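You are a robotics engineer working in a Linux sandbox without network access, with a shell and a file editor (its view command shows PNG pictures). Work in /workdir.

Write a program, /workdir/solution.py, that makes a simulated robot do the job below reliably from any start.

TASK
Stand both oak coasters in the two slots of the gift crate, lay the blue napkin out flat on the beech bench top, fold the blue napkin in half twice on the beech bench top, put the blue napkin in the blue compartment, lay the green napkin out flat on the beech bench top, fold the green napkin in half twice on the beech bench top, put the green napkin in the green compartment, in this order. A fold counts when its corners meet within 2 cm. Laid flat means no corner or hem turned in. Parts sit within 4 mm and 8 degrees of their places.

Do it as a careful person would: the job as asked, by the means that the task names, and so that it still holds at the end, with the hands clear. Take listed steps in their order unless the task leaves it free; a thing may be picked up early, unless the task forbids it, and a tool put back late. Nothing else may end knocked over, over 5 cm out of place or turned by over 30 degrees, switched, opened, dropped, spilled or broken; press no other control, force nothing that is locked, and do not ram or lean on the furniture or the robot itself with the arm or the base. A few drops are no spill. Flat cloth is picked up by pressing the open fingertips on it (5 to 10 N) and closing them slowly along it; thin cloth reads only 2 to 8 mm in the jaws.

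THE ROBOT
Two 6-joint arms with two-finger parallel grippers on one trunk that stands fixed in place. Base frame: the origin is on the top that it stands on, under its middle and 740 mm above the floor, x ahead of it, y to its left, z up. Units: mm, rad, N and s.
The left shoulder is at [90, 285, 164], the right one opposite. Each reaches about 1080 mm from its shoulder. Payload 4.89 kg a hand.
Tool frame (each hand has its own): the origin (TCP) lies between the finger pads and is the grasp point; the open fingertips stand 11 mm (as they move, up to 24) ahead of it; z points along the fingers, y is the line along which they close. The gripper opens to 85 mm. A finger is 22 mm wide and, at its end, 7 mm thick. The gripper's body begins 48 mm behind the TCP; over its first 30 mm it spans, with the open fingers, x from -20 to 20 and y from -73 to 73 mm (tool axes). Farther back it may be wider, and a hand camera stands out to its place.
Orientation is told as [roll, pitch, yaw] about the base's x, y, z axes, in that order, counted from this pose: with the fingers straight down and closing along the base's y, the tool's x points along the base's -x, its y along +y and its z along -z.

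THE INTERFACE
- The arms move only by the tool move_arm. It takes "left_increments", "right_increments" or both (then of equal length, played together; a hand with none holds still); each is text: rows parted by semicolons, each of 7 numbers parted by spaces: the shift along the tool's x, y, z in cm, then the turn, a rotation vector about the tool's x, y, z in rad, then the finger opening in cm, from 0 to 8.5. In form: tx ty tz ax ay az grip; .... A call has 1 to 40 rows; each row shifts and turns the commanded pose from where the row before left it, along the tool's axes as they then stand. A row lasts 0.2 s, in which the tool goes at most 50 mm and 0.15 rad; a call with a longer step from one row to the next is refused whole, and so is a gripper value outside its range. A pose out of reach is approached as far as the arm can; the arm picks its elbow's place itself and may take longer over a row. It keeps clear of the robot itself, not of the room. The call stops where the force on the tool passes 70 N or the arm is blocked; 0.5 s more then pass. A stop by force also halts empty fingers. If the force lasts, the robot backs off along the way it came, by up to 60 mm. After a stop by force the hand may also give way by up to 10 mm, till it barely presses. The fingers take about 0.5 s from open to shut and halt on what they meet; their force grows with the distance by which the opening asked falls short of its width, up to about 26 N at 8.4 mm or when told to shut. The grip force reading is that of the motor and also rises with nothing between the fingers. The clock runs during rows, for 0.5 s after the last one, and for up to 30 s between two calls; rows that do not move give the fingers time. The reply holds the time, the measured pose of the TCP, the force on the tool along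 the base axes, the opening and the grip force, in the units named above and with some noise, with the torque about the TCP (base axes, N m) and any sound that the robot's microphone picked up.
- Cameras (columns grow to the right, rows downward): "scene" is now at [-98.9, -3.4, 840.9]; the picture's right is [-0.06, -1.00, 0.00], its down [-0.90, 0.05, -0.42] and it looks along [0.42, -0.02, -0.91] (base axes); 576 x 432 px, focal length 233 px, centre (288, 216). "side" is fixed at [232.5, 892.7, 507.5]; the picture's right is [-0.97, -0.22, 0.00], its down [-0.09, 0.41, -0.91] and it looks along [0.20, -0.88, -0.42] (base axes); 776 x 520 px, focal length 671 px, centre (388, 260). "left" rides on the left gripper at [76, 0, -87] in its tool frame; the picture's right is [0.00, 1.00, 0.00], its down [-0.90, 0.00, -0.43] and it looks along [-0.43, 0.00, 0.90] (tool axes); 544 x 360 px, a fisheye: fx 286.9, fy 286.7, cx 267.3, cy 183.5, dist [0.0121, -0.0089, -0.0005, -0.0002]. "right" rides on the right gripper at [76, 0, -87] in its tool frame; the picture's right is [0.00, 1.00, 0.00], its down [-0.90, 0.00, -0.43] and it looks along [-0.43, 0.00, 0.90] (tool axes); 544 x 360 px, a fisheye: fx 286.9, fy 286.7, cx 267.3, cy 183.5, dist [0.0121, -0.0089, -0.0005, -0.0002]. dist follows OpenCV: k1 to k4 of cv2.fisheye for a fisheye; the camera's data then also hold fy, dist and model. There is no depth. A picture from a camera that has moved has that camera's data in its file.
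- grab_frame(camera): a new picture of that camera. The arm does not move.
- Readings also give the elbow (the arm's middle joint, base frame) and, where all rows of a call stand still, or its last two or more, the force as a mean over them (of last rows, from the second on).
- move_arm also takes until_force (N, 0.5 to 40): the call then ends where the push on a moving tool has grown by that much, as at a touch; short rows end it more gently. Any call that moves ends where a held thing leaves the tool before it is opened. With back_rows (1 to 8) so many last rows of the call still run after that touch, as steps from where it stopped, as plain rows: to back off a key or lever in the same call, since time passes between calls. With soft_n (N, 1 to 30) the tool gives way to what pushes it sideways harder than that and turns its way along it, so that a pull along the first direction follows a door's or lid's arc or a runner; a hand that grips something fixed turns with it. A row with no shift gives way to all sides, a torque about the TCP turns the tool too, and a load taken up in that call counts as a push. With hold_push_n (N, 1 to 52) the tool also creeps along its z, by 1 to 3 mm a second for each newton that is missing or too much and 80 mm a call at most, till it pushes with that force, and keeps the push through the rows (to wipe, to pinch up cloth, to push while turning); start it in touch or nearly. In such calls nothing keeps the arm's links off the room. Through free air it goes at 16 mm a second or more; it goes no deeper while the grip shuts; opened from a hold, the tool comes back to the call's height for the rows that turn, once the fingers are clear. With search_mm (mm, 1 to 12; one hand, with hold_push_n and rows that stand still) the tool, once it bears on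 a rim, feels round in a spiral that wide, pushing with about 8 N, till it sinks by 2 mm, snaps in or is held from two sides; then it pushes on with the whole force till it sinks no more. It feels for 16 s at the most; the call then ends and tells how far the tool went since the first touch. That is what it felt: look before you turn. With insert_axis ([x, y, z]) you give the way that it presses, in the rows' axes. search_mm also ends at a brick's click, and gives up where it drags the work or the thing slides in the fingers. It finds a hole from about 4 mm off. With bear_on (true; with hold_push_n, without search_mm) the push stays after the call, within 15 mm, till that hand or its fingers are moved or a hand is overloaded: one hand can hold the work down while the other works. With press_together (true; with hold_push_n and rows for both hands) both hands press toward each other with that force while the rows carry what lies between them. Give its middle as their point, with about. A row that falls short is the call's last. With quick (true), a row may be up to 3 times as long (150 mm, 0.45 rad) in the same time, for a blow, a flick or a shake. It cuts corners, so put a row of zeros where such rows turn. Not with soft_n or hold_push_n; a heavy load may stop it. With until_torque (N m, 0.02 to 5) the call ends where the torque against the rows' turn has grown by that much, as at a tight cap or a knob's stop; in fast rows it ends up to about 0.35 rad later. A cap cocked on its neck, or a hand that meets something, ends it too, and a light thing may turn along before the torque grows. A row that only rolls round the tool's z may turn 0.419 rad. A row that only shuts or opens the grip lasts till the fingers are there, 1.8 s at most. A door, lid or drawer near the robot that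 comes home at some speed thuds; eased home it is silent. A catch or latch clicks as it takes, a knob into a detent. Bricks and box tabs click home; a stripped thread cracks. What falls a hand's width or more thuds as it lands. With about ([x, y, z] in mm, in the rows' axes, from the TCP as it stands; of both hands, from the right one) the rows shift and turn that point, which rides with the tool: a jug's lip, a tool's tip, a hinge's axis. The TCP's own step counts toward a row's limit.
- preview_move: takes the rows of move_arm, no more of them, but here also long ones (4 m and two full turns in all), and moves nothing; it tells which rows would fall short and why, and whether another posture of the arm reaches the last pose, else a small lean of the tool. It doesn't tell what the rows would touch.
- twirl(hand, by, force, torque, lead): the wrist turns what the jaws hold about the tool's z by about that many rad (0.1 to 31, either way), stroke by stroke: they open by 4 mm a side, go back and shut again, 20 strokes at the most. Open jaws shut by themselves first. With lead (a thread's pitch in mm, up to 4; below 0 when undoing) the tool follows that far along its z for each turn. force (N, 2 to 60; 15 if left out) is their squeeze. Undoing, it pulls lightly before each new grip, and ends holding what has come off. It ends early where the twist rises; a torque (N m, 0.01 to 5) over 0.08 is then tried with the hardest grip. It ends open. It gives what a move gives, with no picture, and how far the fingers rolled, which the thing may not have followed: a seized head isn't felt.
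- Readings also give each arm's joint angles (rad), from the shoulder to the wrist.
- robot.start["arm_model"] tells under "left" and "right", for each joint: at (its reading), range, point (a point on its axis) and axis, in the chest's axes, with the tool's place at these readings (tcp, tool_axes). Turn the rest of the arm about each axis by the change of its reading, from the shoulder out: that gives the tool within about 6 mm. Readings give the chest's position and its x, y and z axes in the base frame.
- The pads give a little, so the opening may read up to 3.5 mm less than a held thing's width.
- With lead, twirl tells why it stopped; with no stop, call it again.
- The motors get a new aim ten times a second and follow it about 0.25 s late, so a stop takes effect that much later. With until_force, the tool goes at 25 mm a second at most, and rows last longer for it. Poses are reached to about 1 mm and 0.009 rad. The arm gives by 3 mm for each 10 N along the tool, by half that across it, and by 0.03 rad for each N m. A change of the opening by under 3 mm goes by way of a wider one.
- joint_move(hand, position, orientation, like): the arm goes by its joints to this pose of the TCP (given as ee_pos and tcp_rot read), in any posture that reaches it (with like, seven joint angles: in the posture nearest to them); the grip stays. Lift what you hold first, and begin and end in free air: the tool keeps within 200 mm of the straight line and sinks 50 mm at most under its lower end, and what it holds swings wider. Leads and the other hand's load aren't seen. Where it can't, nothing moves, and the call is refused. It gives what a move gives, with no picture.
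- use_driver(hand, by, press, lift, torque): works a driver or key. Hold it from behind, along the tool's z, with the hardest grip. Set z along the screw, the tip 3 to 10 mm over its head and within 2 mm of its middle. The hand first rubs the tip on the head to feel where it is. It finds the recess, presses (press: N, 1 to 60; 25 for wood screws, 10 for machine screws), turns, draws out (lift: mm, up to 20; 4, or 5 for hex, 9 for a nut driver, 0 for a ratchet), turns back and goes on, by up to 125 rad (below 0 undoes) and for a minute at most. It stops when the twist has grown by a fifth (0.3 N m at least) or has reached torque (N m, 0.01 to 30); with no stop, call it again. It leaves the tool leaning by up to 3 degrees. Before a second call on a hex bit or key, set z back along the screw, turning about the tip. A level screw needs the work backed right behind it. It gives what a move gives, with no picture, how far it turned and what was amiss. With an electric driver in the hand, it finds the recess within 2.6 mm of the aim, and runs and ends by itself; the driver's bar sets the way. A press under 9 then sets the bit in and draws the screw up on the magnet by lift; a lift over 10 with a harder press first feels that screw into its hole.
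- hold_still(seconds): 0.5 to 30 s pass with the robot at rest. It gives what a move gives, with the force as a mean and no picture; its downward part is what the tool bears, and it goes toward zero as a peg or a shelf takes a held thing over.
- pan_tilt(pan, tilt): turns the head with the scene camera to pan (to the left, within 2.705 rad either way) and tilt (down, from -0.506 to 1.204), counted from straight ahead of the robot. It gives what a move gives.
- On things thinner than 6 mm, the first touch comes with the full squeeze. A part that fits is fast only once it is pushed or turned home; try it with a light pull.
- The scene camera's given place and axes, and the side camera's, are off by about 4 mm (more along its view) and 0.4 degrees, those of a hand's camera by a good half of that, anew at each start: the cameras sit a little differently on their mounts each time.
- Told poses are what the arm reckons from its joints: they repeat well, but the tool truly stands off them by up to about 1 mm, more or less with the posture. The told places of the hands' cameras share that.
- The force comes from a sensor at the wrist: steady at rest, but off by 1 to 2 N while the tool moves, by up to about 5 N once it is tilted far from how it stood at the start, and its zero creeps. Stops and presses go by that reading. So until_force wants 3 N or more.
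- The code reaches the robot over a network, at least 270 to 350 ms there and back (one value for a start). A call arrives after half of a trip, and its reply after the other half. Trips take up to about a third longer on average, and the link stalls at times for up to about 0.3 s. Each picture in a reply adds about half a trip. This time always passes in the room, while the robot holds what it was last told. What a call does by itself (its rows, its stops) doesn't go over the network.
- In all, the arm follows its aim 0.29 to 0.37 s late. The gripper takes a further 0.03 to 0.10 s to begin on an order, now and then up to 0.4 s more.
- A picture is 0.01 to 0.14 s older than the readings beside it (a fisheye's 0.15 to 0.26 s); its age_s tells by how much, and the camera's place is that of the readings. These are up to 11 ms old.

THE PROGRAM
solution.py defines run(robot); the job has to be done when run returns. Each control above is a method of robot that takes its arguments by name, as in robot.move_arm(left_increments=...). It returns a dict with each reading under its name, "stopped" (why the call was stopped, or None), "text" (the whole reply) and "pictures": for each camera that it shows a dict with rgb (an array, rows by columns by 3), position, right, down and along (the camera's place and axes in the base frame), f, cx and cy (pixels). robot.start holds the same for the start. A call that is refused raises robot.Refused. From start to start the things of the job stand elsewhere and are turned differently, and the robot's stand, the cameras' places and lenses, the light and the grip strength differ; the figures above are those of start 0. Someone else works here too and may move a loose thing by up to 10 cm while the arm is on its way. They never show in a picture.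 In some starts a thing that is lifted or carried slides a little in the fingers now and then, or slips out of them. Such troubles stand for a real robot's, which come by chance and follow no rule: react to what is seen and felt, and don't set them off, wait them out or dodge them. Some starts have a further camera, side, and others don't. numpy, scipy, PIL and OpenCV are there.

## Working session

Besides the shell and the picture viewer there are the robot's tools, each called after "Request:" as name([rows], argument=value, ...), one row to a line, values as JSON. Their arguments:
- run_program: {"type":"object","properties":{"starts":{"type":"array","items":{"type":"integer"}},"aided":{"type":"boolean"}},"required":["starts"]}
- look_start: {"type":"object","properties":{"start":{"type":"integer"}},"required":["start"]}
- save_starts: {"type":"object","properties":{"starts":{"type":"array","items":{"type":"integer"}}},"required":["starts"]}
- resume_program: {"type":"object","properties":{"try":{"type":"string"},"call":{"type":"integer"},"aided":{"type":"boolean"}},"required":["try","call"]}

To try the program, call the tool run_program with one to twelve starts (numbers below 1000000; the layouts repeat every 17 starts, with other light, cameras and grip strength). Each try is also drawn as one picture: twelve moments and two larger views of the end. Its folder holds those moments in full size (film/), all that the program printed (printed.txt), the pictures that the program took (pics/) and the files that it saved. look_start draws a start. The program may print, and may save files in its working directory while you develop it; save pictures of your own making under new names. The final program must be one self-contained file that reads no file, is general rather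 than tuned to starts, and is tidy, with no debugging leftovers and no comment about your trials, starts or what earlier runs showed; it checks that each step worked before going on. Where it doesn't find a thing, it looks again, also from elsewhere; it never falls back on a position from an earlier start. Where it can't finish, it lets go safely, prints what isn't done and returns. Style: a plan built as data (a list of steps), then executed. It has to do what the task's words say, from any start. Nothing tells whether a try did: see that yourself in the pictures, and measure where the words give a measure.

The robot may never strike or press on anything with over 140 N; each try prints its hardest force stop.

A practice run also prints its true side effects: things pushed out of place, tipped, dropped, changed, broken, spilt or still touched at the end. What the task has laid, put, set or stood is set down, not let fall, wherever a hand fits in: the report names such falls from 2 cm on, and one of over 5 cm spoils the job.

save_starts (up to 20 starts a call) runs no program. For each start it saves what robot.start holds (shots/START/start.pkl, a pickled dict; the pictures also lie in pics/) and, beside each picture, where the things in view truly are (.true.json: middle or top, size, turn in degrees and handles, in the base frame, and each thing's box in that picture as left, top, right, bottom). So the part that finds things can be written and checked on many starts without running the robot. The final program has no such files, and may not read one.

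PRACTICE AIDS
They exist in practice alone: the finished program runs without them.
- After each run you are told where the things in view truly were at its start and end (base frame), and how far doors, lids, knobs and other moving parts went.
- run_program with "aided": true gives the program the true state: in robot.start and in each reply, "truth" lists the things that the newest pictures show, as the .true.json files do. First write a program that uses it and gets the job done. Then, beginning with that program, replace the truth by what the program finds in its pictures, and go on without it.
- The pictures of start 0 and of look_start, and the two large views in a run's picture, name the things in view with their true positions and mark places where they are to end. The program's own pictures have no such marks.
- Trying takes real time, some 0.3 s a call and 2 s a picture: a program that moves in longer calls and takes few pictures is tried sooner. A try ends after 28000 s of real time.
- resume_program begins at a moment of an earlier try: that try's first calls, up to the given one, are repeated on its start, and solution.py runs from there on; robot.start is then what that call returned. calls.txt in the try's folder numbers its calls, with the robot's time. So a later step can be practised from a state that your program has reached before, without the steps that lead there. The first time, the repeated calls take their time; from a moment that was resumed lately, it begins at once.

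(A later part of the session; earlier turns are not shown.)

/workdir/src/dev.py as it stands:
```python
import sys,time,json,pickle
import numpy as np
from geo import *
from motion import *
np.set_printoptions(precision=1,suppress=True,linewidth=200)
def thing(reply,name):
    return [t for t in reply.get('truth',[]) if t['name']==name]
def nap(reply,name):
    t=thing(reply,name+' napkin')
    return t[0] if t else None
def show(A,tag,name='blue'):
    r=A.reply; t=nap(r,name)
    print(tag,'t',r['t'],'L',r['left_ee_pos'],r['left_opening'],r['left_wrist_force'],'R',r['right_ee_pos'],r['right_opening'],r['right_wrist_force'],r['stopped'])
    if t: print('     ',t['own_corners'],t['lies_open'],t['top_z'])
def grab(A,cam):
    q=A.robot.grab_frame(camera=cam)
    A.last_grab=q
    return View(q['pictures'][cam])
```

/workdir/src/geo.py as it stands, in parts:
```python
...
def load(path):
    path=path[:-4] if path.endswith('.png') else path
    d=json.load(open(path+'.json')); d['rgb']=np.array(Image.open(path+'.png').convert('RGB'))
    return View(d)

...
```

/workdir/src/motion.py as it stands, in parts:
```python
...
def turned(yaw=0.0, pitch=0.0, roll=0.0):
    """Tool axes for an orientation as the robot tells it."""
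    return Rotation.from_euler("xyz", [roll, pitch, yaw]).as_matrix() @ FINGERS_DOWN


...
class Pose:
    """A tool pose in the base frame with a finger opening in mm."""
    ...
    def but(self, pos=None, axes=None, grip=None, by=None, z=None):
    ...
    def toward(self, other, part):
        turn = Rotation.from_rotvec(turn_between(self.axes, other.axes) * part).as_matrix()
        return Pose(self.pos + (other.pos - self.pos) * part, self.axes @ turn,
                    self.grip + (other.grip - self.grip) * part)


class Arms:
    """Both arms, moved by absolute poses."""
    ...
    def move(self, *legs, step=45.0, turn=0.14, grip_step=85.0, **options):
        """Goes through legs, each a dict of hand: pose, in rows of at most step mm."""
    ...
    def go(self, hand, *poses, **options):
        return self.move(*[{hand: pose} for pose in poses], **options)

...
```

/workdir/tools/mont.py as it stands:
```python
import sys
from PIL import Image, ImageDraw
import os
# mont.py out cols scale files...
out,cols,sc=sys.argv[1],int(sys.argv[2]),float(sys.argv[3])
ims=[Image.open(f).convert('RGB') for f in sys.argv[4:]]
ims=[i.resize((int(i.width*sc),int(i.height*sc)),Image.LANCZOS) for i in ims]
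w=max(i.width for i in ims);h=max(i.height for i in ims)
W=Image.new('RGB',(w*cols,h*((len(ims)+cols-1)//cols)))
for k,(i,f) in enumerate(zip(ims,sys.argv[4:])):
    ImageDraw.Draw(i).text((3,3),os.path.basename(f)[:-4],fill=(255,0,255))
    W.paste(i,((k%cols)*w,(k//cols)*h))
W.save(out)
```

Request:
run_program(starts=[0], aided=true)

```text
start 0: the program ran to its end; ended at 28 s after 10 calls; force stops 0; side effects: napkin blue is still touched; picture: runs/003_start0/film.png
truly, at the start (base frame, mm): oak coaster middle [540.0, 388.0, 53.0], turned -8.0 degrees; oak coaster middle [548.0, 444.0, 53.0], turned -8.0 degrees; blue napkin middle [455.0, -278.0, 21.0], its own corners [[453.0, -302.0, 1.0], [529.0, -297.0, 2.0], [520.0, -264.0, 9.0], [360.0, -245.0, 1.0]], 23% lying open; beech bench top top [325.0, -25.0, 0.0], turned -90.0 degrees; blue compartment top [475.0, -133.0, 6.0], turned 0.0 degrees; green napkin middle [506.0, 271.0, 20.0], its own corners [[511.0, 256.0, 1.0], [576.0, 297.0, 19.0], [560.0, 266.0, 42.0], [428.0, 247.0, 6.0]], 19% lying open; green compartment top [475.0, 83.0, 6.0], turned 0.0 degrees; light switch rocker middle [735.0, 300.0, 403.0], turned to 7.0 degrees (shut -7.0, open 7.0); coaster holder middle [544.0, 416.0, 12.0], turned -8.0 degrees; plywood gift crate middle [475.0, -25.0, 18.0], turned 0.0 degrees; door lever middle [772.0, 712.0, 281.0], turned to -0.0 degrees (shut 0.0, open 40.0); folded teal t-shirt middle [522.0, -516.0, 30.0], turned -89.0 degrees; yellow t-shirt middle [270.0, 400.0, 33.0], its own corners (two of the hem, then the upper outer ends) [[306.0, 487.0, 2.0], [178.0, 386.0, 2.0], [253.0, 363.0, 1.0], [357.0, 439.0, 1.0]], the middle of its top edge [317.0, 330.0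, 10.0], 21% lying open; folded teal t-shirt middle [525.0, -514.0, 10.0], turned -91.0 degrees
truly, at the end (base frame, mm): oak coaster middle [540.0, 388.0, 53.0], turned -8.0 degrees; oak coaster middle [548.0, 444.0, 53.0], turned -8.0 degrees; blue napkin middle [238.0, -44.0, 416.0], its own corners [[216.0, -45.0, 389.0], [329.0, -79.0, 389.0], [279.0, -30.0, 365.0], [161.0, -54.0, 363.0]], 15% lying open; beech bench top top [325.0, -25.0, 0.0], turned -90.0 degrees; blue compartment top [475.0, -133.0, 6.0], turned 0.0 degrees; green napkin middle [506.0, 271.0, 20.0], its own corners [[511.0, 256.0, 1.0], [576.0, 297.0, 19.0], [560.0, 266.0, 42.0], [428.0, 247.0, 6.0]], 19% lying open; green compartment top [475.0, 83.0, 6.0], turned 0.0 degrees; yellow t-shirt middle [270.0, 400.0, 33.0], its own corners (two of the hem, then the upper outer ends) [[306.0, 487.0, 2.0], [178.0, 386.0, 2.0], [253.0, 363.0, 1.0], [357.0, 439.0, 1.0]], the middle of its top edge [317.0, 330.0, 10.0], 21% lying open; coaster holder middle [544.0, 416.0, 12.0], turned -8.0 degrees; light switch rocker middle [735.0, 300.0, 403.0], turned to 7.0 degrees (shut -7.0, open 7.0)
truly, parts that move: light switch rocker turns from -7 (shut) to 7 (open) degrees: 7 at the start, 7 to 7 on the way, 7 at the end; door lever turns from 0 (shut) to 40 (open) degrees: -0 at the start, -0 to -0 on the way, -0 at the end
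L [299.1, 300.1, 299.5] 85.2 [-0.5, 0.5, -0.9] R [470.1, -284.9, 150.1] 60.0 [0.2, 0.1, 0.3] None
      [[453.0, -302.0, 1.0], [529.0, -297.0, 2.0], [520.0, -264.0, 9.0], [360.0, -245.0, 1.0]] 0.23 60.0
down t 5.8 L [299.8, 300.6, 299.8] 85.2 [-0.4, 0.8, -0.7] R [470.0, -284.8, 28.4] 60.0 [0.5, -0.1, 1.0] None
      [[452.0, -302.0, 0.0], [533.0, -293.0, 7.0], [517.0, -263.0, 6.0], [360.0, -245.0, 1.0]] 0.24 49.0
closed t 18.7 L [299.8, 300.6, 299.8] 85.2 [0.2, 0.6, -0.7] R [470.8, -284.8, 31.2] 4.4 [0.9, 0.2, 8.1] None
      [[444.0, -295.0, 0.0], [535.0, -301.0, 8.0], [516.0, -263.0, 6.0], [363.0, -248.0, 1.0]] 0.22 53.0
t: 18.7
left_ee_pos: [299.8, 300.6, 299.8]
left_tcp_rot: [0.0, 0.0, 0.001]
left_wrist_force: [0.2, 0.6, -0.7]
left_mean force: [-0.14, 0.69, -0.87]
left_ft_torque: [-0.08, 0.03, 0.0]
left_opening: 85.2
left_gripper_force: 0.1
left_joint angles: [-0.063, -0.653, 0.0, 2.121, 1.468, 1.571, -0.061]
left_elbow: [-196.9, 396.9, 502.0]
right_ee_pos: [470.8, -284.8, 31.2]
right_tcp_rot: [0.002, 0.0, 0.002]
right_wrist_force: [0.9, 0.2, 8.1]
right_mean force: [0.32, -0.21, 1.64]
right_ft_torque: [0.03, -0.05, 0.01]
right_opening: 4.4
right_gripper_force: 25.4
right_joint angles: [0.002, 0.168, 0.0, 2.316, 2.484, 1.569, 0.0]
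right_elbow: [130.8, -413.1, 582.8]
right joints allow a turn about the tool's z of: [2.967, -2.967]
chest position: [0.1, -0.1, 164.0]
chest axes: [[1.0, 0.0, 0.0001], [0.0, 1.0, -0.0001], [-0.0001, 0.0001, 1.0]]
head pan, tilt: [-0.056, 1.134]
up t 23.8 L [299.7, 300.7, 299.7] 85.2 [-0.1, 0.0, -0.9] R [249.7, -49.7, 449.2] 4.0 [0.4, -0.5, 0.1] None
      [[216.0, -45.0, 389.0], [329.0, -76.0, 389.0], [279.0, -32.0, 366.0], [162.0, -47.0, 361.0]] 0.15 471.0
125.52719402313232
rest t 26.1 L [299.7, 300.7, 299.8] 85.2 [0.2, -0.4, -1.1] R [250.1, -49.7, 449.2] 4.0 [0.5, -0.9, -0.1] None
      [[216.0, -45.0, 389.0], [329.0, -79.0, 389.0], [279.0, -30.0, 365.0], [161.0, -54.0, 363.0]] 0.15 471.0
rest t 26.1 L [299.7, 300.7, 299.8] 85.2 [0.2, -0.4, -1.1] R [250.1, -49.7, 449.2] 4.0 [0.5, -0.9, -0.1] None
      [[216.0, -45.0, 389.0], [329.0, -79.0, 389.0], [279.0, -30.0, 365.0], [161.0, -54.0, 363.0]] 0.15 471.0
{'name': 'blue napkin', 'centre': [238.0, -44.0, 416.0], 'corners': [[153.0, -46.0, 365.0], [320.0, -80.0, 399.0], [329.0, -79.0, 389.0], [226.0, 22.0, 380.0]], 'top_z': 471.0, 'own_corners': [[216.0, -45.0, 389.0], [329.0, -79.0, 389.0], [279.0, -30.0, 365.0], [161.0, -54.0, 363.0]], 'lies_open': 0.15}
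152.12123823165894
```

```bash
cd /workdir/runs/003_start0; cat calls.txt; ls pics; cd pics; python3 /workdir/tools/mont.py /workdir/view/a.png 2 1.0 $(ls *.png | grep -v ^000)
```

```text
1 2.2 s move_arm
2 3.8 s move_arm
3 5.8 s move_arm
4 18.7 s move_arm
5 19.1 s grab_frame
6 23.8 s move_arm
7 26.1 s hold_still
8 26.5 s grab_frame
9 27.1 s grab_frame
10 27.7 s grab_frame
000_left.json
000_left.png
000_right.json
000_right.png
000_scene.json
000_scene.png
000_side.json
000_side.png
007_right.json
007_right.png
011_side.json
011_side.png
012_scene.json
012_scene.png
013_right.json
013_right.png
```

View /workdir/view/a.png

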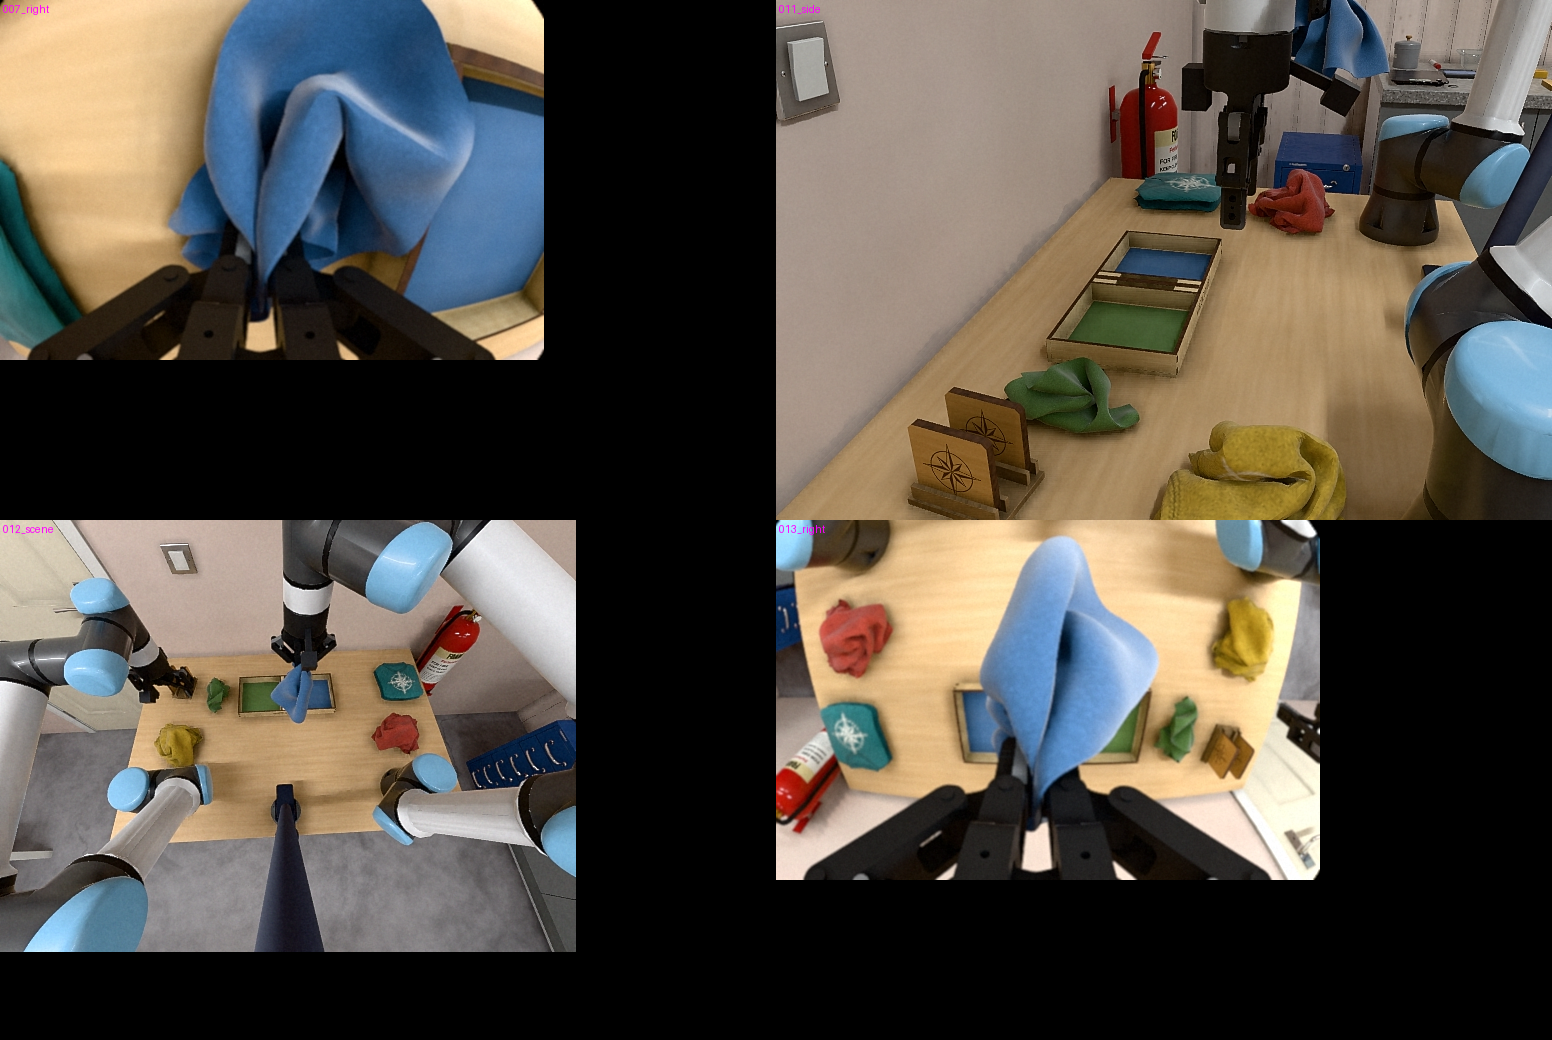

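```bash
cd /workdir; which gcc cc g++ clang; python3 -c "import numba" ; python3 -m pip list 2>/dev/null; cat > solution.py <<'E'
import sys,os; sys.path.insert(0,'/workdir/src')
from dev import *
def run(robot):
    A=Arms(robot)
    st=int(os.getcwd().split('start')[-1])
    t0=time.time(); print('wall',t0%10000)
    c=np.array(nap(A.reply,'blue')['own_corners'][3])
    g={0:30,1:20,2:45}[st]
    p=c+[22,-8,0]
    A.move({'right':Pose([p[0],p[1],100],turned(-0.3),g),'left':Pose([300,400,300],turned(),85)})
    A.go('right',A.aim['right'].but(z=35))
    show(A,'above');print(time.time()-t0)
    A.go('right',A.aim['right'].but(z=10),step=5,until_force=4)
    show(A,'down');print(time.time()-t0)
    grab(A,'right')
    A.go('right',A.aim['right'].but(grip=0,by=[0,0,0.5]),grip_step=5,hold_push_n=7)
    show(A,'closed');print(time.time()-t0)
    grab(A,'right')
    A.go('right',A.aim['right'].but(z=200),Pose([250,-50,420],turned(),0))
    show(A,'up'); print(time.time()-t0)
    grab(A,'side');grab(A,'scene');grab(A,'right')
    print('wall',time.time()%10000,time.time()-t0)
E
```

```text
which: no gcc in (/usr/local/sbin:/usr/local/bin:/usr/sbin:/usr/bin:/sbin:/bin)
which: no cc in (/usr/local/sbin:/usr/local/bin:/usr/sbin:/usr/bin:/sbin:/bin)
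which: no g++ in (/usr/local/sbin:/usr/local/bin:/usr/sbin:/usr/bin:/sbin:/bin)
which: no clang in (/usr/local/sbin:/usr/local/bin:/usr/sbin:/usr/bin:/sbin:/bin)
Traceback (most recent call last):
  File "<string>", line 1, in <module>
    import numba
ModuleNotFoundError: No module named 'numba'
```

Request:
run_program(starts=[0,1,2], aided=true)

```text
start 0: the program ran to its end; ended at 16 s after 10 calls; force stops 0; side effects: napkin blue is still touched; picture: runs/004_start0/film.png
truly, at the start (base frame, mm): oak coaster middle [540.0, 388.0, 53.0], turned -8.0 degrees; oak coaster middle [548.0, 444.0, 53.0], turned -8.0 degrees; blue napkin middle [455.0, -278.0, 21.0], its own corners [[453.0, -302.0, 1.0], [529.0, -297.0, 2.0], [520.0, -264.0, 9.0], [360.0, -245.0, 1.0]], 23% lying open; beech bench top top [325.0, -25.0, 0.0], turned -90.0 degrees; blue compartment top [475.0, -133.0, 6.0], turned 0.0 degrees; green napkin middle [506.0, 271.0, 20.0], its own corners [[511.0, 256.0, 1.0], [576.0, 297.0, 19.0], [560.0, 266.0, 42.0], [428.0, 247.0, 6.0]], 19% lying open; green compartment top [475.0, 83.0, 6.0], turned 0.0 degrees; light switch rocker middle [735.0, 300.0, 403.0], turned to 7.0 degrees (shut -7.0, open 7.0); coaster holder middle [544.0, 416.0, 12.0], turned -8.0 degrees; plywood gift crate middle [475.0, -25.0, 18.0], turned 0.0 degrees; door lever middle [772.0, 712.0, 281.0], turned to -0.0 degrees (shut 0.0, open 40.0); folded teal t-shirt middle [522.0, -516.0, 30.0], turned -89.0 degrees; yellow t-shirt middle [270.0, 400.0, 33.0], its own corners (two of the hem, then the upper outer ends) [[306.0, 487.0, 2.0], [178.0, 386.0, 2.0], [253.0, 363.0, 1.0], [357.0, 439.0, 1.0]], the middle of its top edge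 [317.0, 330.0, 10.0], 21% lying open; folded teal t-shirt middle [525.0, -514.0, 10.0], turned -91.0 degrees
truly, at the end (base frame, mm): oak coaster middle [540.0, 388.0, 53.0], turned -8.0 degrees; oak coaster middle [548.0, 444.0, 53.0], turned -8.0 degrees; blue napkin middle [243.0, -51.0, 247.0], its own corners [[193.0, -64.0, 173.0], [304.0, -54.0, 92.0], [177.0, -36.0, 202.0], [220.0, -38.0, 349.0]], 18% lying open; beech bench top top [325.0, -25.0, 0.0], turned -90.0 degrees; blue compartment top [475.0, -133.0, 6.0], turned 0.0 degrees; green napkin middle [506.0, 271.0, 20.0], its own corners [[511.0, 256.0, 1.0], [576.0, 297.0, 19.0], [560.0, 266.0, 42.0], [428.0, 247.0, 6.0]], 19% lying open; green compartment top [475.0, 83.0, 6.0], turned 0.0 degrees; yellow t-shirt middle [270.0, 400.0, 33.0], its own corners (two of the hem, then the upper outer ends) [[306.0, 487.0, 2.0], [178.0, 386.0, 2.0], [253.0, 363.0, 1.0], [357.0, 439.0, 1.0]], the middle of its top edge [317.0, 330.0, 10.0], 21% lying open; coaster holder middle [544.0, 416.0, 12.0], turned -8.0 degrees
truly, parts that move: light switch rocker turns from -7 (shut) to 7 (open) degrees: 7 at the start, 7 to 7 on the way, 7 at the end; door lever turns from 0 (shut) to 40 (open) degrees: -0 at the start, -0 to -0 on the way, -0 at the end
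wall 815.3525378704071
above t 3.9 L [300.3, 400.2, 299.7] 85.2 [-0.2, 0.8, -0.7] R [381.7, -253.1, 35.4] 30.0 [0.1, -0.3, 0.1] None
      [[453.0, -302.0, 1.0], [529.0, -297.0, 2.0], [519.0, -260.0, 5.0], [360.0, -244.0, 1.0]] 0.23 59.0
5.835055112838745
down t 5.6 L [300.3, 400.3, 299.7] 85.2 [-0.4, 0.7, -1.1] R [382.1, -252.9, 24.8] 30.0 [0.0, 0.5, 3.3] stopped in row 4 (right hand): the force on the tool changed by as much as was asked; the commanded pose now lies on the row's line, as far along as the tool got
      [[453.0, -302.0, 1.0], [529.0, -297.0, 2.0], [519.0, -258.0, 4.0], [363.0, -241.0, 1.0]] 0.23 60.0
13.332197189331055
closed t 10.0 L [300.3, 400.2, 299.7] 85.2 [-0.3, -0.2, -0.9] R [382.1, -253.6, 25.8] 0.8 [0.2, -0.1, 2.2] None
      [[452.0, -302.0, 1.0], [529.0, -297.0, 2.0], [518.0, -249.0, 2.0], [361.0, -238.0, 1.0]] 0.22 59.0
36.22211289405823
up t 14.0 L [300.3, 400.3, 299.7] 85.2 [0.0, 0.6, -0.8] R [248.5, -50.4, 416.3] 0.8 [0.4, -0.4, -0.4] None
      [[178.0, -63.0, 175.0], [301.0, -37.0, 91.0], [173.0, -14.0, 207.0], [220.0, -39.0, 351.0]] 0.18 394.0
59.23013257980347
wall 885.6076574325562 70.25512146949768

start 1: the program ran to its end; ended at 20 s after 10 calls; force stops 0; side effects: none; picture: runs/004_start1/film.png
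truly, at the start (base frame, mm): oak coaster middle [513.0, 430.0, 53.0], turned -33.0 degrees; oak coaster middle [543.0, 476.0, 53.0], turned -33.0 degrees; blue napkin middle [455.0, -279.0, 21.0], its own corners [[453.0, -302.0, 1.0], [528.0, -297.0, 2.0], [520.0, -264.0, 9.0], [360.0, -245.0, 1.0]], 23% lying open; beech bench top top [325.0, -25.0, 0.0], turned -90.0 degrees; blue compartment top [475.0, -133.0, 6.0], turned 0.0 degrees; green napkin middle [490.0, 257.0, 15.0], its own corners [[489.0, 247.0, 1.0], [571.0, 254.0, 7.0], [597.0, 279.0, 1.0], [371.0, 316.0, 2.0]], 35% lying open; green compartment top [475.0, 83.0, 6.0], turned 0.0 degrees; light switch rocker middle [736.0, 300.0, 403.0], turned to 7.0 degrees (shut -7.0, open 7.0); plywood gift crate middle [475.0, -25.0, 18.0], turned 0.0 degrees; coaster holder middle [528.0, 453.0, 12.0], turned -33.0 degrees; door lever middle [772.0, 711.0, 281.0], turned to -0.0 degrees (shut 0.0, open 40.0); yellow t-shirt middle [271.0, 400.0, 33.0], its own corners (two of the hem, then the upper outer ends) [[306.0, 487.0, 2.0], [179.0, 386.0, 2.0], [253.0, 363.0, 1.0], [357.0, 439.0, 1.0]], the middle of its top edge [317.0, 329.0, 10.0], 21% lying open; folded teal t-shirt middle [522.0, -516.0, 30.0], turned -90.0 degrees; folded teal t-shirt middle [525.0, -514.0, 10.0], turned -91.0 degrees
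truly, at the end (base frame, mm): oak coaster middle [513.0, 430.0, 53.0], turned -33.0 degrees; oak coaster middle [543.0, 476.0, 53.0], turned -33.0 degrees; blue napkin middle [453.0, -278.0, 20.0], its own corners [[452.0, -302.0, 1.0], [528.0, -297.0, 2.0], [517.0, -254.0, 3.0], [360.0, -237.0, 1.0]], 23% lying open; beech bench top top [325.0, -25.0, 0.0], turned -90.0 degrees; blue compartment top [475.0, -133.0, 6.0], turned 0.0 degrees; green napkin middle [490.0, 257.0, 15.0], its own corners [[489.0, 247.0, 1.0], [571.0, 254.0, 7.0], [597.0, 279.0, 1.0], [371.0, 316.0, 2.0]], 35% lying open; green compartment top [475.0, 83.0, 6.0], turned 0.0 degrees; yellow t-shirt middle [271.0, 400.0, 33.0], its own corners (two of the hem, then the upper outer ends) [[306.0, 487.0, 2.0], [179.0, 386.0, 2.0], [253.0, 363.0, 1.0], [357.0, 439.0, 1.0]], the middle of its top edge [317.0, 329.0, 10.0], 21% lying open; coaster holder middle [528.0, 453.0, 12.0], turned -33.0 degrees
truly, parts that move: light switch rocker turns from -7 (shut) to 7 (open) degrees: 7 at the start, 7 to 7 on the way, 7 at the end; door lever turns from 0 (shut) to 40 (open) degrees: -0 at the start, -0 to -0 on the way, -0 at the end
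wall 814.8687610626221
above t 3.7 L [300.1, 399.0, 300.2] 85.2 [0.3, -0.7, -0.6] R [381.7, -252.9, 35.4] 20.4 [-0.1, 0.1, 0.3] None
      [[453.0, -302.0, 1.0], [528.0, -297.0, 2.0], [519.0, -260.0, 5.0], [360.0, -245.0, 1.0]] 0.23 59.0
5.548901796340942
down t 5.5 L [300.1, 399.0, 300.2] 85.2 [0.0, -0.3, -0.1] R [381.9, -253.0, 25.7] 20.4 [-0.5, 0.1, 3.1] stopped in row 4 (right hand): the force on the tool changed by as much as was asked; the commanded pose now lies on the row's line, as far along as the tool got
      [[453.0, -302.0, 1.0], [528.0, -297.0, 2.0], [517.0, -254.0, 3.0], [361.0, -242.0, 1.0]] 0.23 59.0
12.599161148071289
closed t 13.8 L [300.1, 399.0, 300.2] 85.2 [-0.2, -0.3, 0.3] R [381.7, -253.1, 25.7] 0.0 [0.6, 0.3, 1.3] None
      [[452.0, -302.0, 1.0], [528.0, -297.0, 2.0], [517.0, -254.0, 3.0], [359.0, -238.0, 1.0]] 0.23 59.0
54.79937696456909
up t 17.8 L [300.1, 399.1, 300.2] 85.2 [-0.2, -0.1, -0.1] R [250.4, -48.7, 418.3] 0.0 [-0.1, 0.0, -0.1] None
      [[452.0, -302.0, 1.0], [528.0, -297.0, 2.0], [517.0, -254.0, 3.0], [360.0, -237.0, 1.0]] 0.23 59.0
68.74830532073975
wall 889.5521438121796 74.68338394165039

start 2: the program ran to its end; ended at 16 s after 10 calls; force stops 1, the hardest at 70 N; side effects: none; picture: runs/004_start2/film.png
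truly, at the start (base frame, mm): oak coaster middle [637.0, 383.0, 53.0], turned 27.0 degrees; oak coaster middle [612.0, 433.0, 53.0], turned 27.0 degrees; blue napkin middle [455.0, -279.0, 21.0], its own corners [[453.0, -302.0, 1.0], [528.0, -297.0, 2.0], [520.0, -264.0, 9.0], [360.0, -245.0, 1.0]], 23% lying open; beech bench top top [325.0, -25.0, 0.0], turned -90.0 degrees; blue compartment top [475.0, -133.0, 6.0], turned 0.0 degrees; green napkin middle [486.0, 285.0, 21.0], its own corners [[488.0, 272.0, 1.0], [562.0, 284.0, 2.0], [543.0, 269.0, 22.0], [405.0, 280.0, 2.0]], 19% lying open; green compartment top [475.0, 83.0, 6.0], turned 0.0 degrees; light switch rocker middle [736.0, 300.0, 403.0], turned to 7.0 degrees (shut -7.0, open 7.0); coaster holder middle [625.0, 408.0, 12.0], turned 27.0 degrees; plywood gift crate middle [475.0, -25.0, 18.0], turned 0.0 degrees; door lever middle [772.0, 711.0, 281.0], turned to -0.0 degrees (shut 0.0, open 40.0); folded teal t-shirt middle [522.0, -516.0, 30.0], turned -90.0 degrees; folded teal t-shirt middle [525.0, -514.0, 10.0], turned -91.0 degrees; yellow t-shirt middle [271.0, 400.0, 33.0], its own corners (two of the hem, then the upper outer ends) [[306.0, 487.0, 2.0], [179.0, 386.0, 2.0], [253.0, 363.0, 1.0], [357.0, 439.0, 1.0]], the middle of its top edge [317.0, 329.0, 10.0], 21% lying open
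truly, at the end (base frame, mm): oak coaster middle [637.0, 383.0, 53.0], turned 27.0 degrees; oak coaster middle [612.0, 433.0, 53.0], turned 27.0 degrees; blue napkin middle [454.0, -279.0, 20.0], its own corners [[453.0, -302.0, 1.0], [528.0, -297.0, 2.0], [519.0, -261.0, 5.0], [360.0, -245.0, 1.0]], 23% lying open; beech bench top top [325.0, -25.0, 0.0], turned -90.0 degrees; blue compartment top [475.0, -133.0, 6.0], turned 0.0 degrees; green napkin middle [486.0, 285.0, 21.0], its own corners [[488.0, 272.0, 1.0], [562.0, 284.0, 2.0], [543.0, 269.0, 22.0], [405.0, 280.0, 2.0]], 19% lying open; green compartment top [475.0, 83.0, 6.0], turned 0.0 degrees; yellow t-shirt middle [271.0, 400.0, 33.0], its own corners (two of the hem, then the upper outer ends) [[306.0, 487.0, 2.0], [179.0, 386.0, 2.0], [253.0, 363.0, 1.0], [357.0, 439.0, 1.0]], the middle of its top edge [317.0, 329.0, 10.0], 21% lying open; coaster holder middle [625.0, 408.0, 12.0], turned 27.0 degrees
truly, parts that move: light switch rocker turns from -7 (shut) to 7 (open) degrees: 7 at the start, 7 to 7 on the way, 7 at the end; door lever turns from 0 (shut) to 40 (open) degrees: -0 at the start, -0 to -0 on the way, -0 at the end
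wall 814.8704633712769
above t 3.9 L [299.9, 399.3, 298.9] 85.1 [-0.3, -0.1, -0.2] R [381.9, -254.0, 51.5] 45.1 [0.0, -1.1, 3.9] stopped in row 2 (right hand): the force on the tool passed its limit at 70 N (the readings are from after the stop); the commanded pose is now the measured one
      [[453.0, -302.0, 1.0], [528.0, -297.0, 2.0], [520.0, -262.0, 6.0], [360.0, -245.0, 1.0]] 0.23 59.0
6.1614110469818115
down t 5.1 L [299.9, 399.3, 298.9] 85.1 [-0.3, 0.2, -0.1] R [382.0, -253.7, 51.5] 45.1 [0.0, -1.3, 2.4] stopped in row 2 (right hand): the force on the tool changed by as much as was asked; the commanded pose now lies on the row's line, as far along as the tool got
      [[453.0, -302.0, 1.0], [528.0, -297.0, 2.0], [520.0, -262.0, 6.0], [360.0, -245.0, 1.0]] 0.23 59.0
10.431893348693848
closed t 10.5 L [299.9, 399.3, 298.9] 85.1 [-0.4, -0.3, 0.0] R [382.2, -253.6, 30.1] 0.0 [0.2, 0.1, 0.8] None
      [[453.0, -302.0, 1.0], [528.0, -297.0, 2.0], [519.0, -261.0, 5.0], [360.0, -245.0, 1.0]] 0.23 59.0
32.8987672328949
up t 14.2 L [299.8, 399.4, 298.9] 85.1 [-0.1, 0.1, -0.1] R [249.1, -49.8, 420.4] 0.0 [0.3, 0.0, 0.2] None
      [[453.0, -302.0, 1.0], [528.0, -297.0, 2.0], [519.0, -261.0, 5.0], [360.0, -245.0, 1.0]] 0.23 59.0
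43.87799954414368
wall 864.0561215877533 49.18566012382507
```

```bash
cd /workdir/runs/004_start0/pics; python3 /workdir/tools/mont.py /workdir/view/a.png 3 0.8 $(ls *.png | grep -v ^000) $(ls ../../004_start1/pics/*right.png | grep -v 000_ | head -2); cat ../calls.txt
```

```text
1 2.4 s move_arm
2 3.9 s move_arm
3 5.6 s move_arm
4 6.0 s grab_frame
5 10.0 s move_arm
6 10.4 s grab_frame
7 14.0 s move_arm
8 14.4 s grab_frame
9 15.0 s grab_frame
10 15.5 s grab_frame
```

View /workdir/view/a.png

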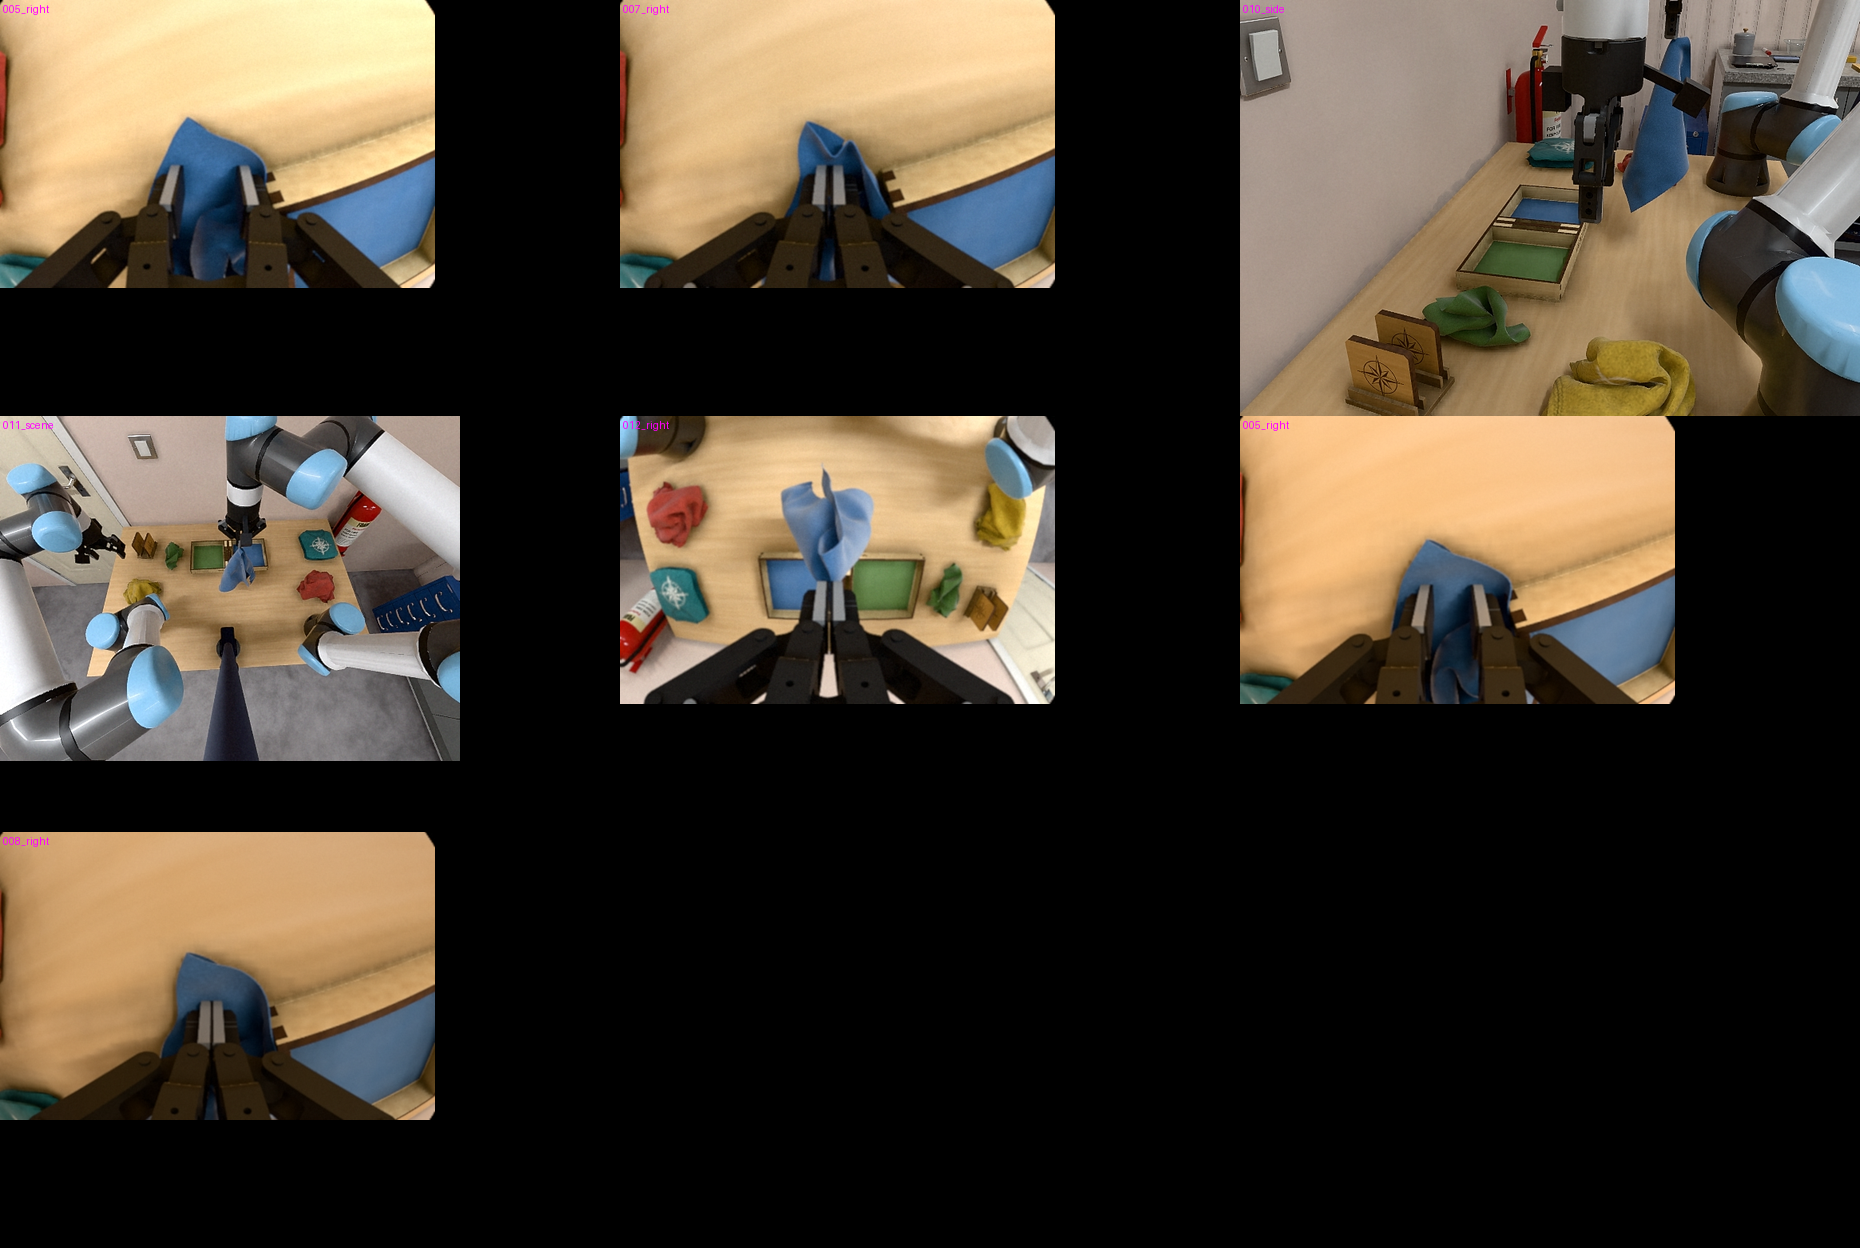

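```bash
cd /workdir
cat > src/kin.py <<'E'
import numpy as np, pickle
from scipy.spatial.transform import Rotation
from motion import *
M=pickle.load(open('/workdir/shots/0/start.pkl','rb'))['arm_model']
J=[0,1,3,4,5,6]
def fk(hand,q):
    m=M[hand]; R=np.eye(3); t=np.zeros(3); pts=[]; axs=[]
    for k,j in enumerate(J):
        p=np.array(m['point'][j])+[0,0,164]; a=np.array(m['axis'][j]); a=a/np.linalg.norm(a)
        pts.append(R@p+t); axs.append(R@a)
        r=Rotation.from_rotvec(a*(q[k]-m['at'][j])).as_matrix()
        t=t+R@(p-r@p); R=R@r
    return R@(np.array(m['tcp'])+[0,0,164])+t, R@np.array(m['tool_axes']).T, np.array(pts), np.array(axs)
def q0(hand): return np.array([M[hand]['at'][j] for j in J])
def ik(hand,pos,R,q):
    q=q.copy()
    for i in range(50):
        p,Rr,pts,axs=fk(hand,q)
        e=np.r_[(pos-p)/300,Rotation.from_matrix(R@Rr.T).as_rotvec()]
        if np.linalg.norm(e)<1e-4: break
        Jm=np.vstack([np.cross(axs,p-pts).T/300,axs.T])
        dq=Jm.T@np.linalg.solve(Jm@Jm.T+1e-5*np.eye(6),e)
        q+=dq*min(1,0.3/abs(dq).max())
    return q,np.linalg.norm(e)
def follow(hand,poses,q=None,verbose=True):
    q=q0(hand) if q is None else q
    p,R,_,_=fk(hand,q); cur=Pose(p,R,0)
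    rng=np.array([M[hand]['range'][j] for j in J])
    for P in poses:
        worst=0;marg=9;jump=0
        for i in range(20):
            w=cur.toward(P,(i+1)/20); qn,e=ik(hand,w.pos,w.axes,q); worst=max(worst,e); jump=max(jump,abs(qn-q).max()); q=qn
            marg=min(marg,(q-rng[:,0]).min(),(rng[:,1]-q).min())
        cur=P
        if verbose:
            pts=fk(hand,q)[2]
            print(hand,P.pos.round(),'q',np.round(q,2).tolist(),'err %.3f marg %.2f jump %.2f'%(worst,marg,jump),'elbow',pts[2].round(),'w1',pts[3].round(),'w2',pts[4].round())
    return q
E
cat > /tmp/a.py <<'E'
import sys; sys.path.insert(0,'/workdir/src')
from kin import *
np.set_printoptions(suppress=True,linewidth=200)
for p in ([100,100,25],[100,0,25],[100,-100,25],[100,-250,25],[100,150,25],[250,150,25],[250,250,25],[350,-250,25],[250,0,500],[250,-200,450],[300,0,650]):
    follow('left',[Pose(p,turned(),0)])
print()
for yaw in (-0.6,-1.0,-1.3,-1.57):
  for pitch in (-1.2,-1.57,-2.0):
    print(yaw,pitch,end=' ')
    follow('left',[Pose([350,0,220],turned(yaw,pitch),0)])
E
python3 /tmp/a.py
```

```text
left [100. 100.  25.] q [1.02, -0.08, 2.6, 2.53, 1.57, 1.02] err 0.000 marg 0.25 jump 0.10 elbow [ 37. 444. 588.] w1 [156. 252. 267.] w2 [ 47. 185. 267.]
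left [100.   0.  25.] q [1.15, 0.16, 2.35, 2.51, 1.57, 1.15] err 0.000 marg 0.44 jump 0.09 elbow [ 81. 354. 583.] w1 [176. 143. 267.] w2 [ 59.  91. 267.]
left [ 100. -100.   25.] q [1.23, 0.35, 2.07, 2.43, 1.57, 1.23] err 0.000 marg 0.59 jump 0.09 elbow [102. 279. 563.] w1 [187.  36. 267.] w2 [ 67.  -6. 267.]
left [ 100. -250.   25.] q [1.31, 0.63, 1.61, 2.23, 1.57, 1.31] err 0.000 marg 0.76 jump 0.10 elbow [117. 178. 509.] w1 [ 197. -121.  267.] w2 [  74. -153.  267.]
left [100. 150.  25.] q [0.91, -0.25, 2.73, 2.48, 1.57, 0.91] err 0.000 marg 0.14 jump 0.11 elbow [ -9. 497. 576.] w1 [139. 307. 267.] w2 [ 39. 229. 267.]
left [250. 150.  25.] q [0.54, -0.05, 2.59, 2.53, 1.57, 0.54] err 0.000 marg 0.28 jump 0.07 elbow [ 37. 426. 588.] w1 [230. 310. 267.] w2 [164. 201. 267.]
left [250. 250.  25.] q [0.18, -0.33, 2.77, 2.44, 1.57, 0.18] err 0.000 marg 0.10 jump 0.07 elbow [-75. 437. 567.] w1 [174. 393. 267.] w2 [152. 268. 267.]
left [ 350. -250.   25.] q [0.98, 0.74, 1.4, 2.14, 1.57, 0.98] err 0.000 marg 0.96 jump 0.08 elbow [215. 178. 478.] w1 [399. -96. 267.] w2 [ 294. -167.  267.]
left [250.   0. 500.] q [0.85, -0.05, 1.21, 1.17, 1.57, 0.85] err 0.000 marg 1.17 jump 0.06 elbow [ 42. 430. 589.] w1 [280. 159. 742.] w2 [184.  75. 742.]
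left [ 250. -200.  450.] q [1.07, 0.4, 0.81, 1.21, 1.57, 1.07] err 0.000 marg 0.77 jump 0.13 elbow [135. 270. 555.] w1 [313. -51. 692.] w2 [ 202. -112.  692.]
left [300.   0. 650.] q [0.77, 0.39, 0.16, 0.55, 1.57, 0.77] err 0.000 marg 0.13 jump 0.31 elbow [170. 303. 558.] w1 [317. 161. 892.] w2 [228.  70. 892.]

-0.6 -1.2 left [350.   0. 220.] q [0.78, 0.23, 2.53, 3.95, 1.74, 0.07] err 0.000 marg 0.30 jump 0.16 elbow [123. 347. 578.] w1 [227. 243. 215.] w2 [138. 153. 215.]
-0.6 -1.57 left [350.   0. 220.] q [0.79, 0.61, 2.48, 4.66, 1.77, 0.0] err 0.000 marg 0.11 jump 0.22 elbow [226. 241. 512.] w1 [241. 226. 120.] w2 [150. 137. 120.]
-0.6 -2.0 left [350.   0. 220.] q [0.78, 0.92, 2.25, 5.18, 1.73, -0.08] err 0.000 marg -0.41 jump 0.30 elbow [296. 177. 421.] w1 [288. 185.  29.] w2 [198.  95.  29.]
-1.0 -1.2 left [350.   0. 220.] q [0.45, 0.17, 2.61, 3.92, 1.06, -0.22] err 0.000 marg 0.24 jump 0.18 elbow [120. 383. 583.] w1 [246. 322. 217.] w2 [191. 208. 217.]
-1.0 -1.57 left [350.   0. 220.] q [0.41, 0.61, 2.56, 4.74, 0.98, -0.0] err 0.000 marg 0.03 jump 0.27 elbow [280. 316. 512.] w1 [270. 320. 120.] w2 [219. 204. 120.]
-1.0 -2.0 left [350.   0. 220.] q [0.46, 0.92, 2.31, 5.29, 1.09, 0.24] err 0.000 marg -0.52 jump 0.37 elbow [359. 263. 422.] w1 [330. 278.  31.] w2 [273. 164.  31.]
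-1.3 -1.2 left [350.   0. 220.] q [0.27, 0.13, 2.59, 3.64, 0.65, -0.54] err 0.000 marg 0.26 jump 0.18 elbow [111. 399. 586.] w1 [266. 356. 228.] w2 [232. 233. 228.]
-1.3 -1.57 left [350.   0. 220.] q [0.22, 0.61, 2.49, 4.67, 0.49, -0.0] err 0.000 marg 0.09 jump 0.31 elbow [297. 361. 512.] w1 [312. 357. 120.] w2 [285. 233. 120.]
-1.3 -2.0 left [350.   0. 220.] q [0.29, 0.88, 2.22, 5.38, 0.69, 0.59] err 0.000 marg -0.61 jump 0.45 elbow [372. 321. 435.] w1 [390. 315.  44.] w2 [354. 194.  44.]
-1.57 -1.2 left [350.   0. 220.] q [0.2, 0.04, 2.52, 3.02, 0.42, -1.07] err 0.000 marg 0.34 jump 0.13 elbow [ 74. 410. 589.] w1 [287. 368. 263.] w2 [262. 243. 263.]
-1.57 -1.57 left [350.   0. 220.] q [0.15, 0.63, 2.35, 4.55, 0.15, -0.01] err 0.000 marg 0.22 jump 0.42 elbow [307. 377. 507.] w1 [368. 368. 120.] w2 [349. 242. 120.]
-1.57 -2.0 left [350.   0. 220.] q [0.21, 0.82, 2.05, 5.57, 0.48, 1.09] err 0.000 marg -0.81 jump 0.71 elbow [362. 347. 455.] w1 [465. 325.  77.] w2 [439. 201.  77.]
```

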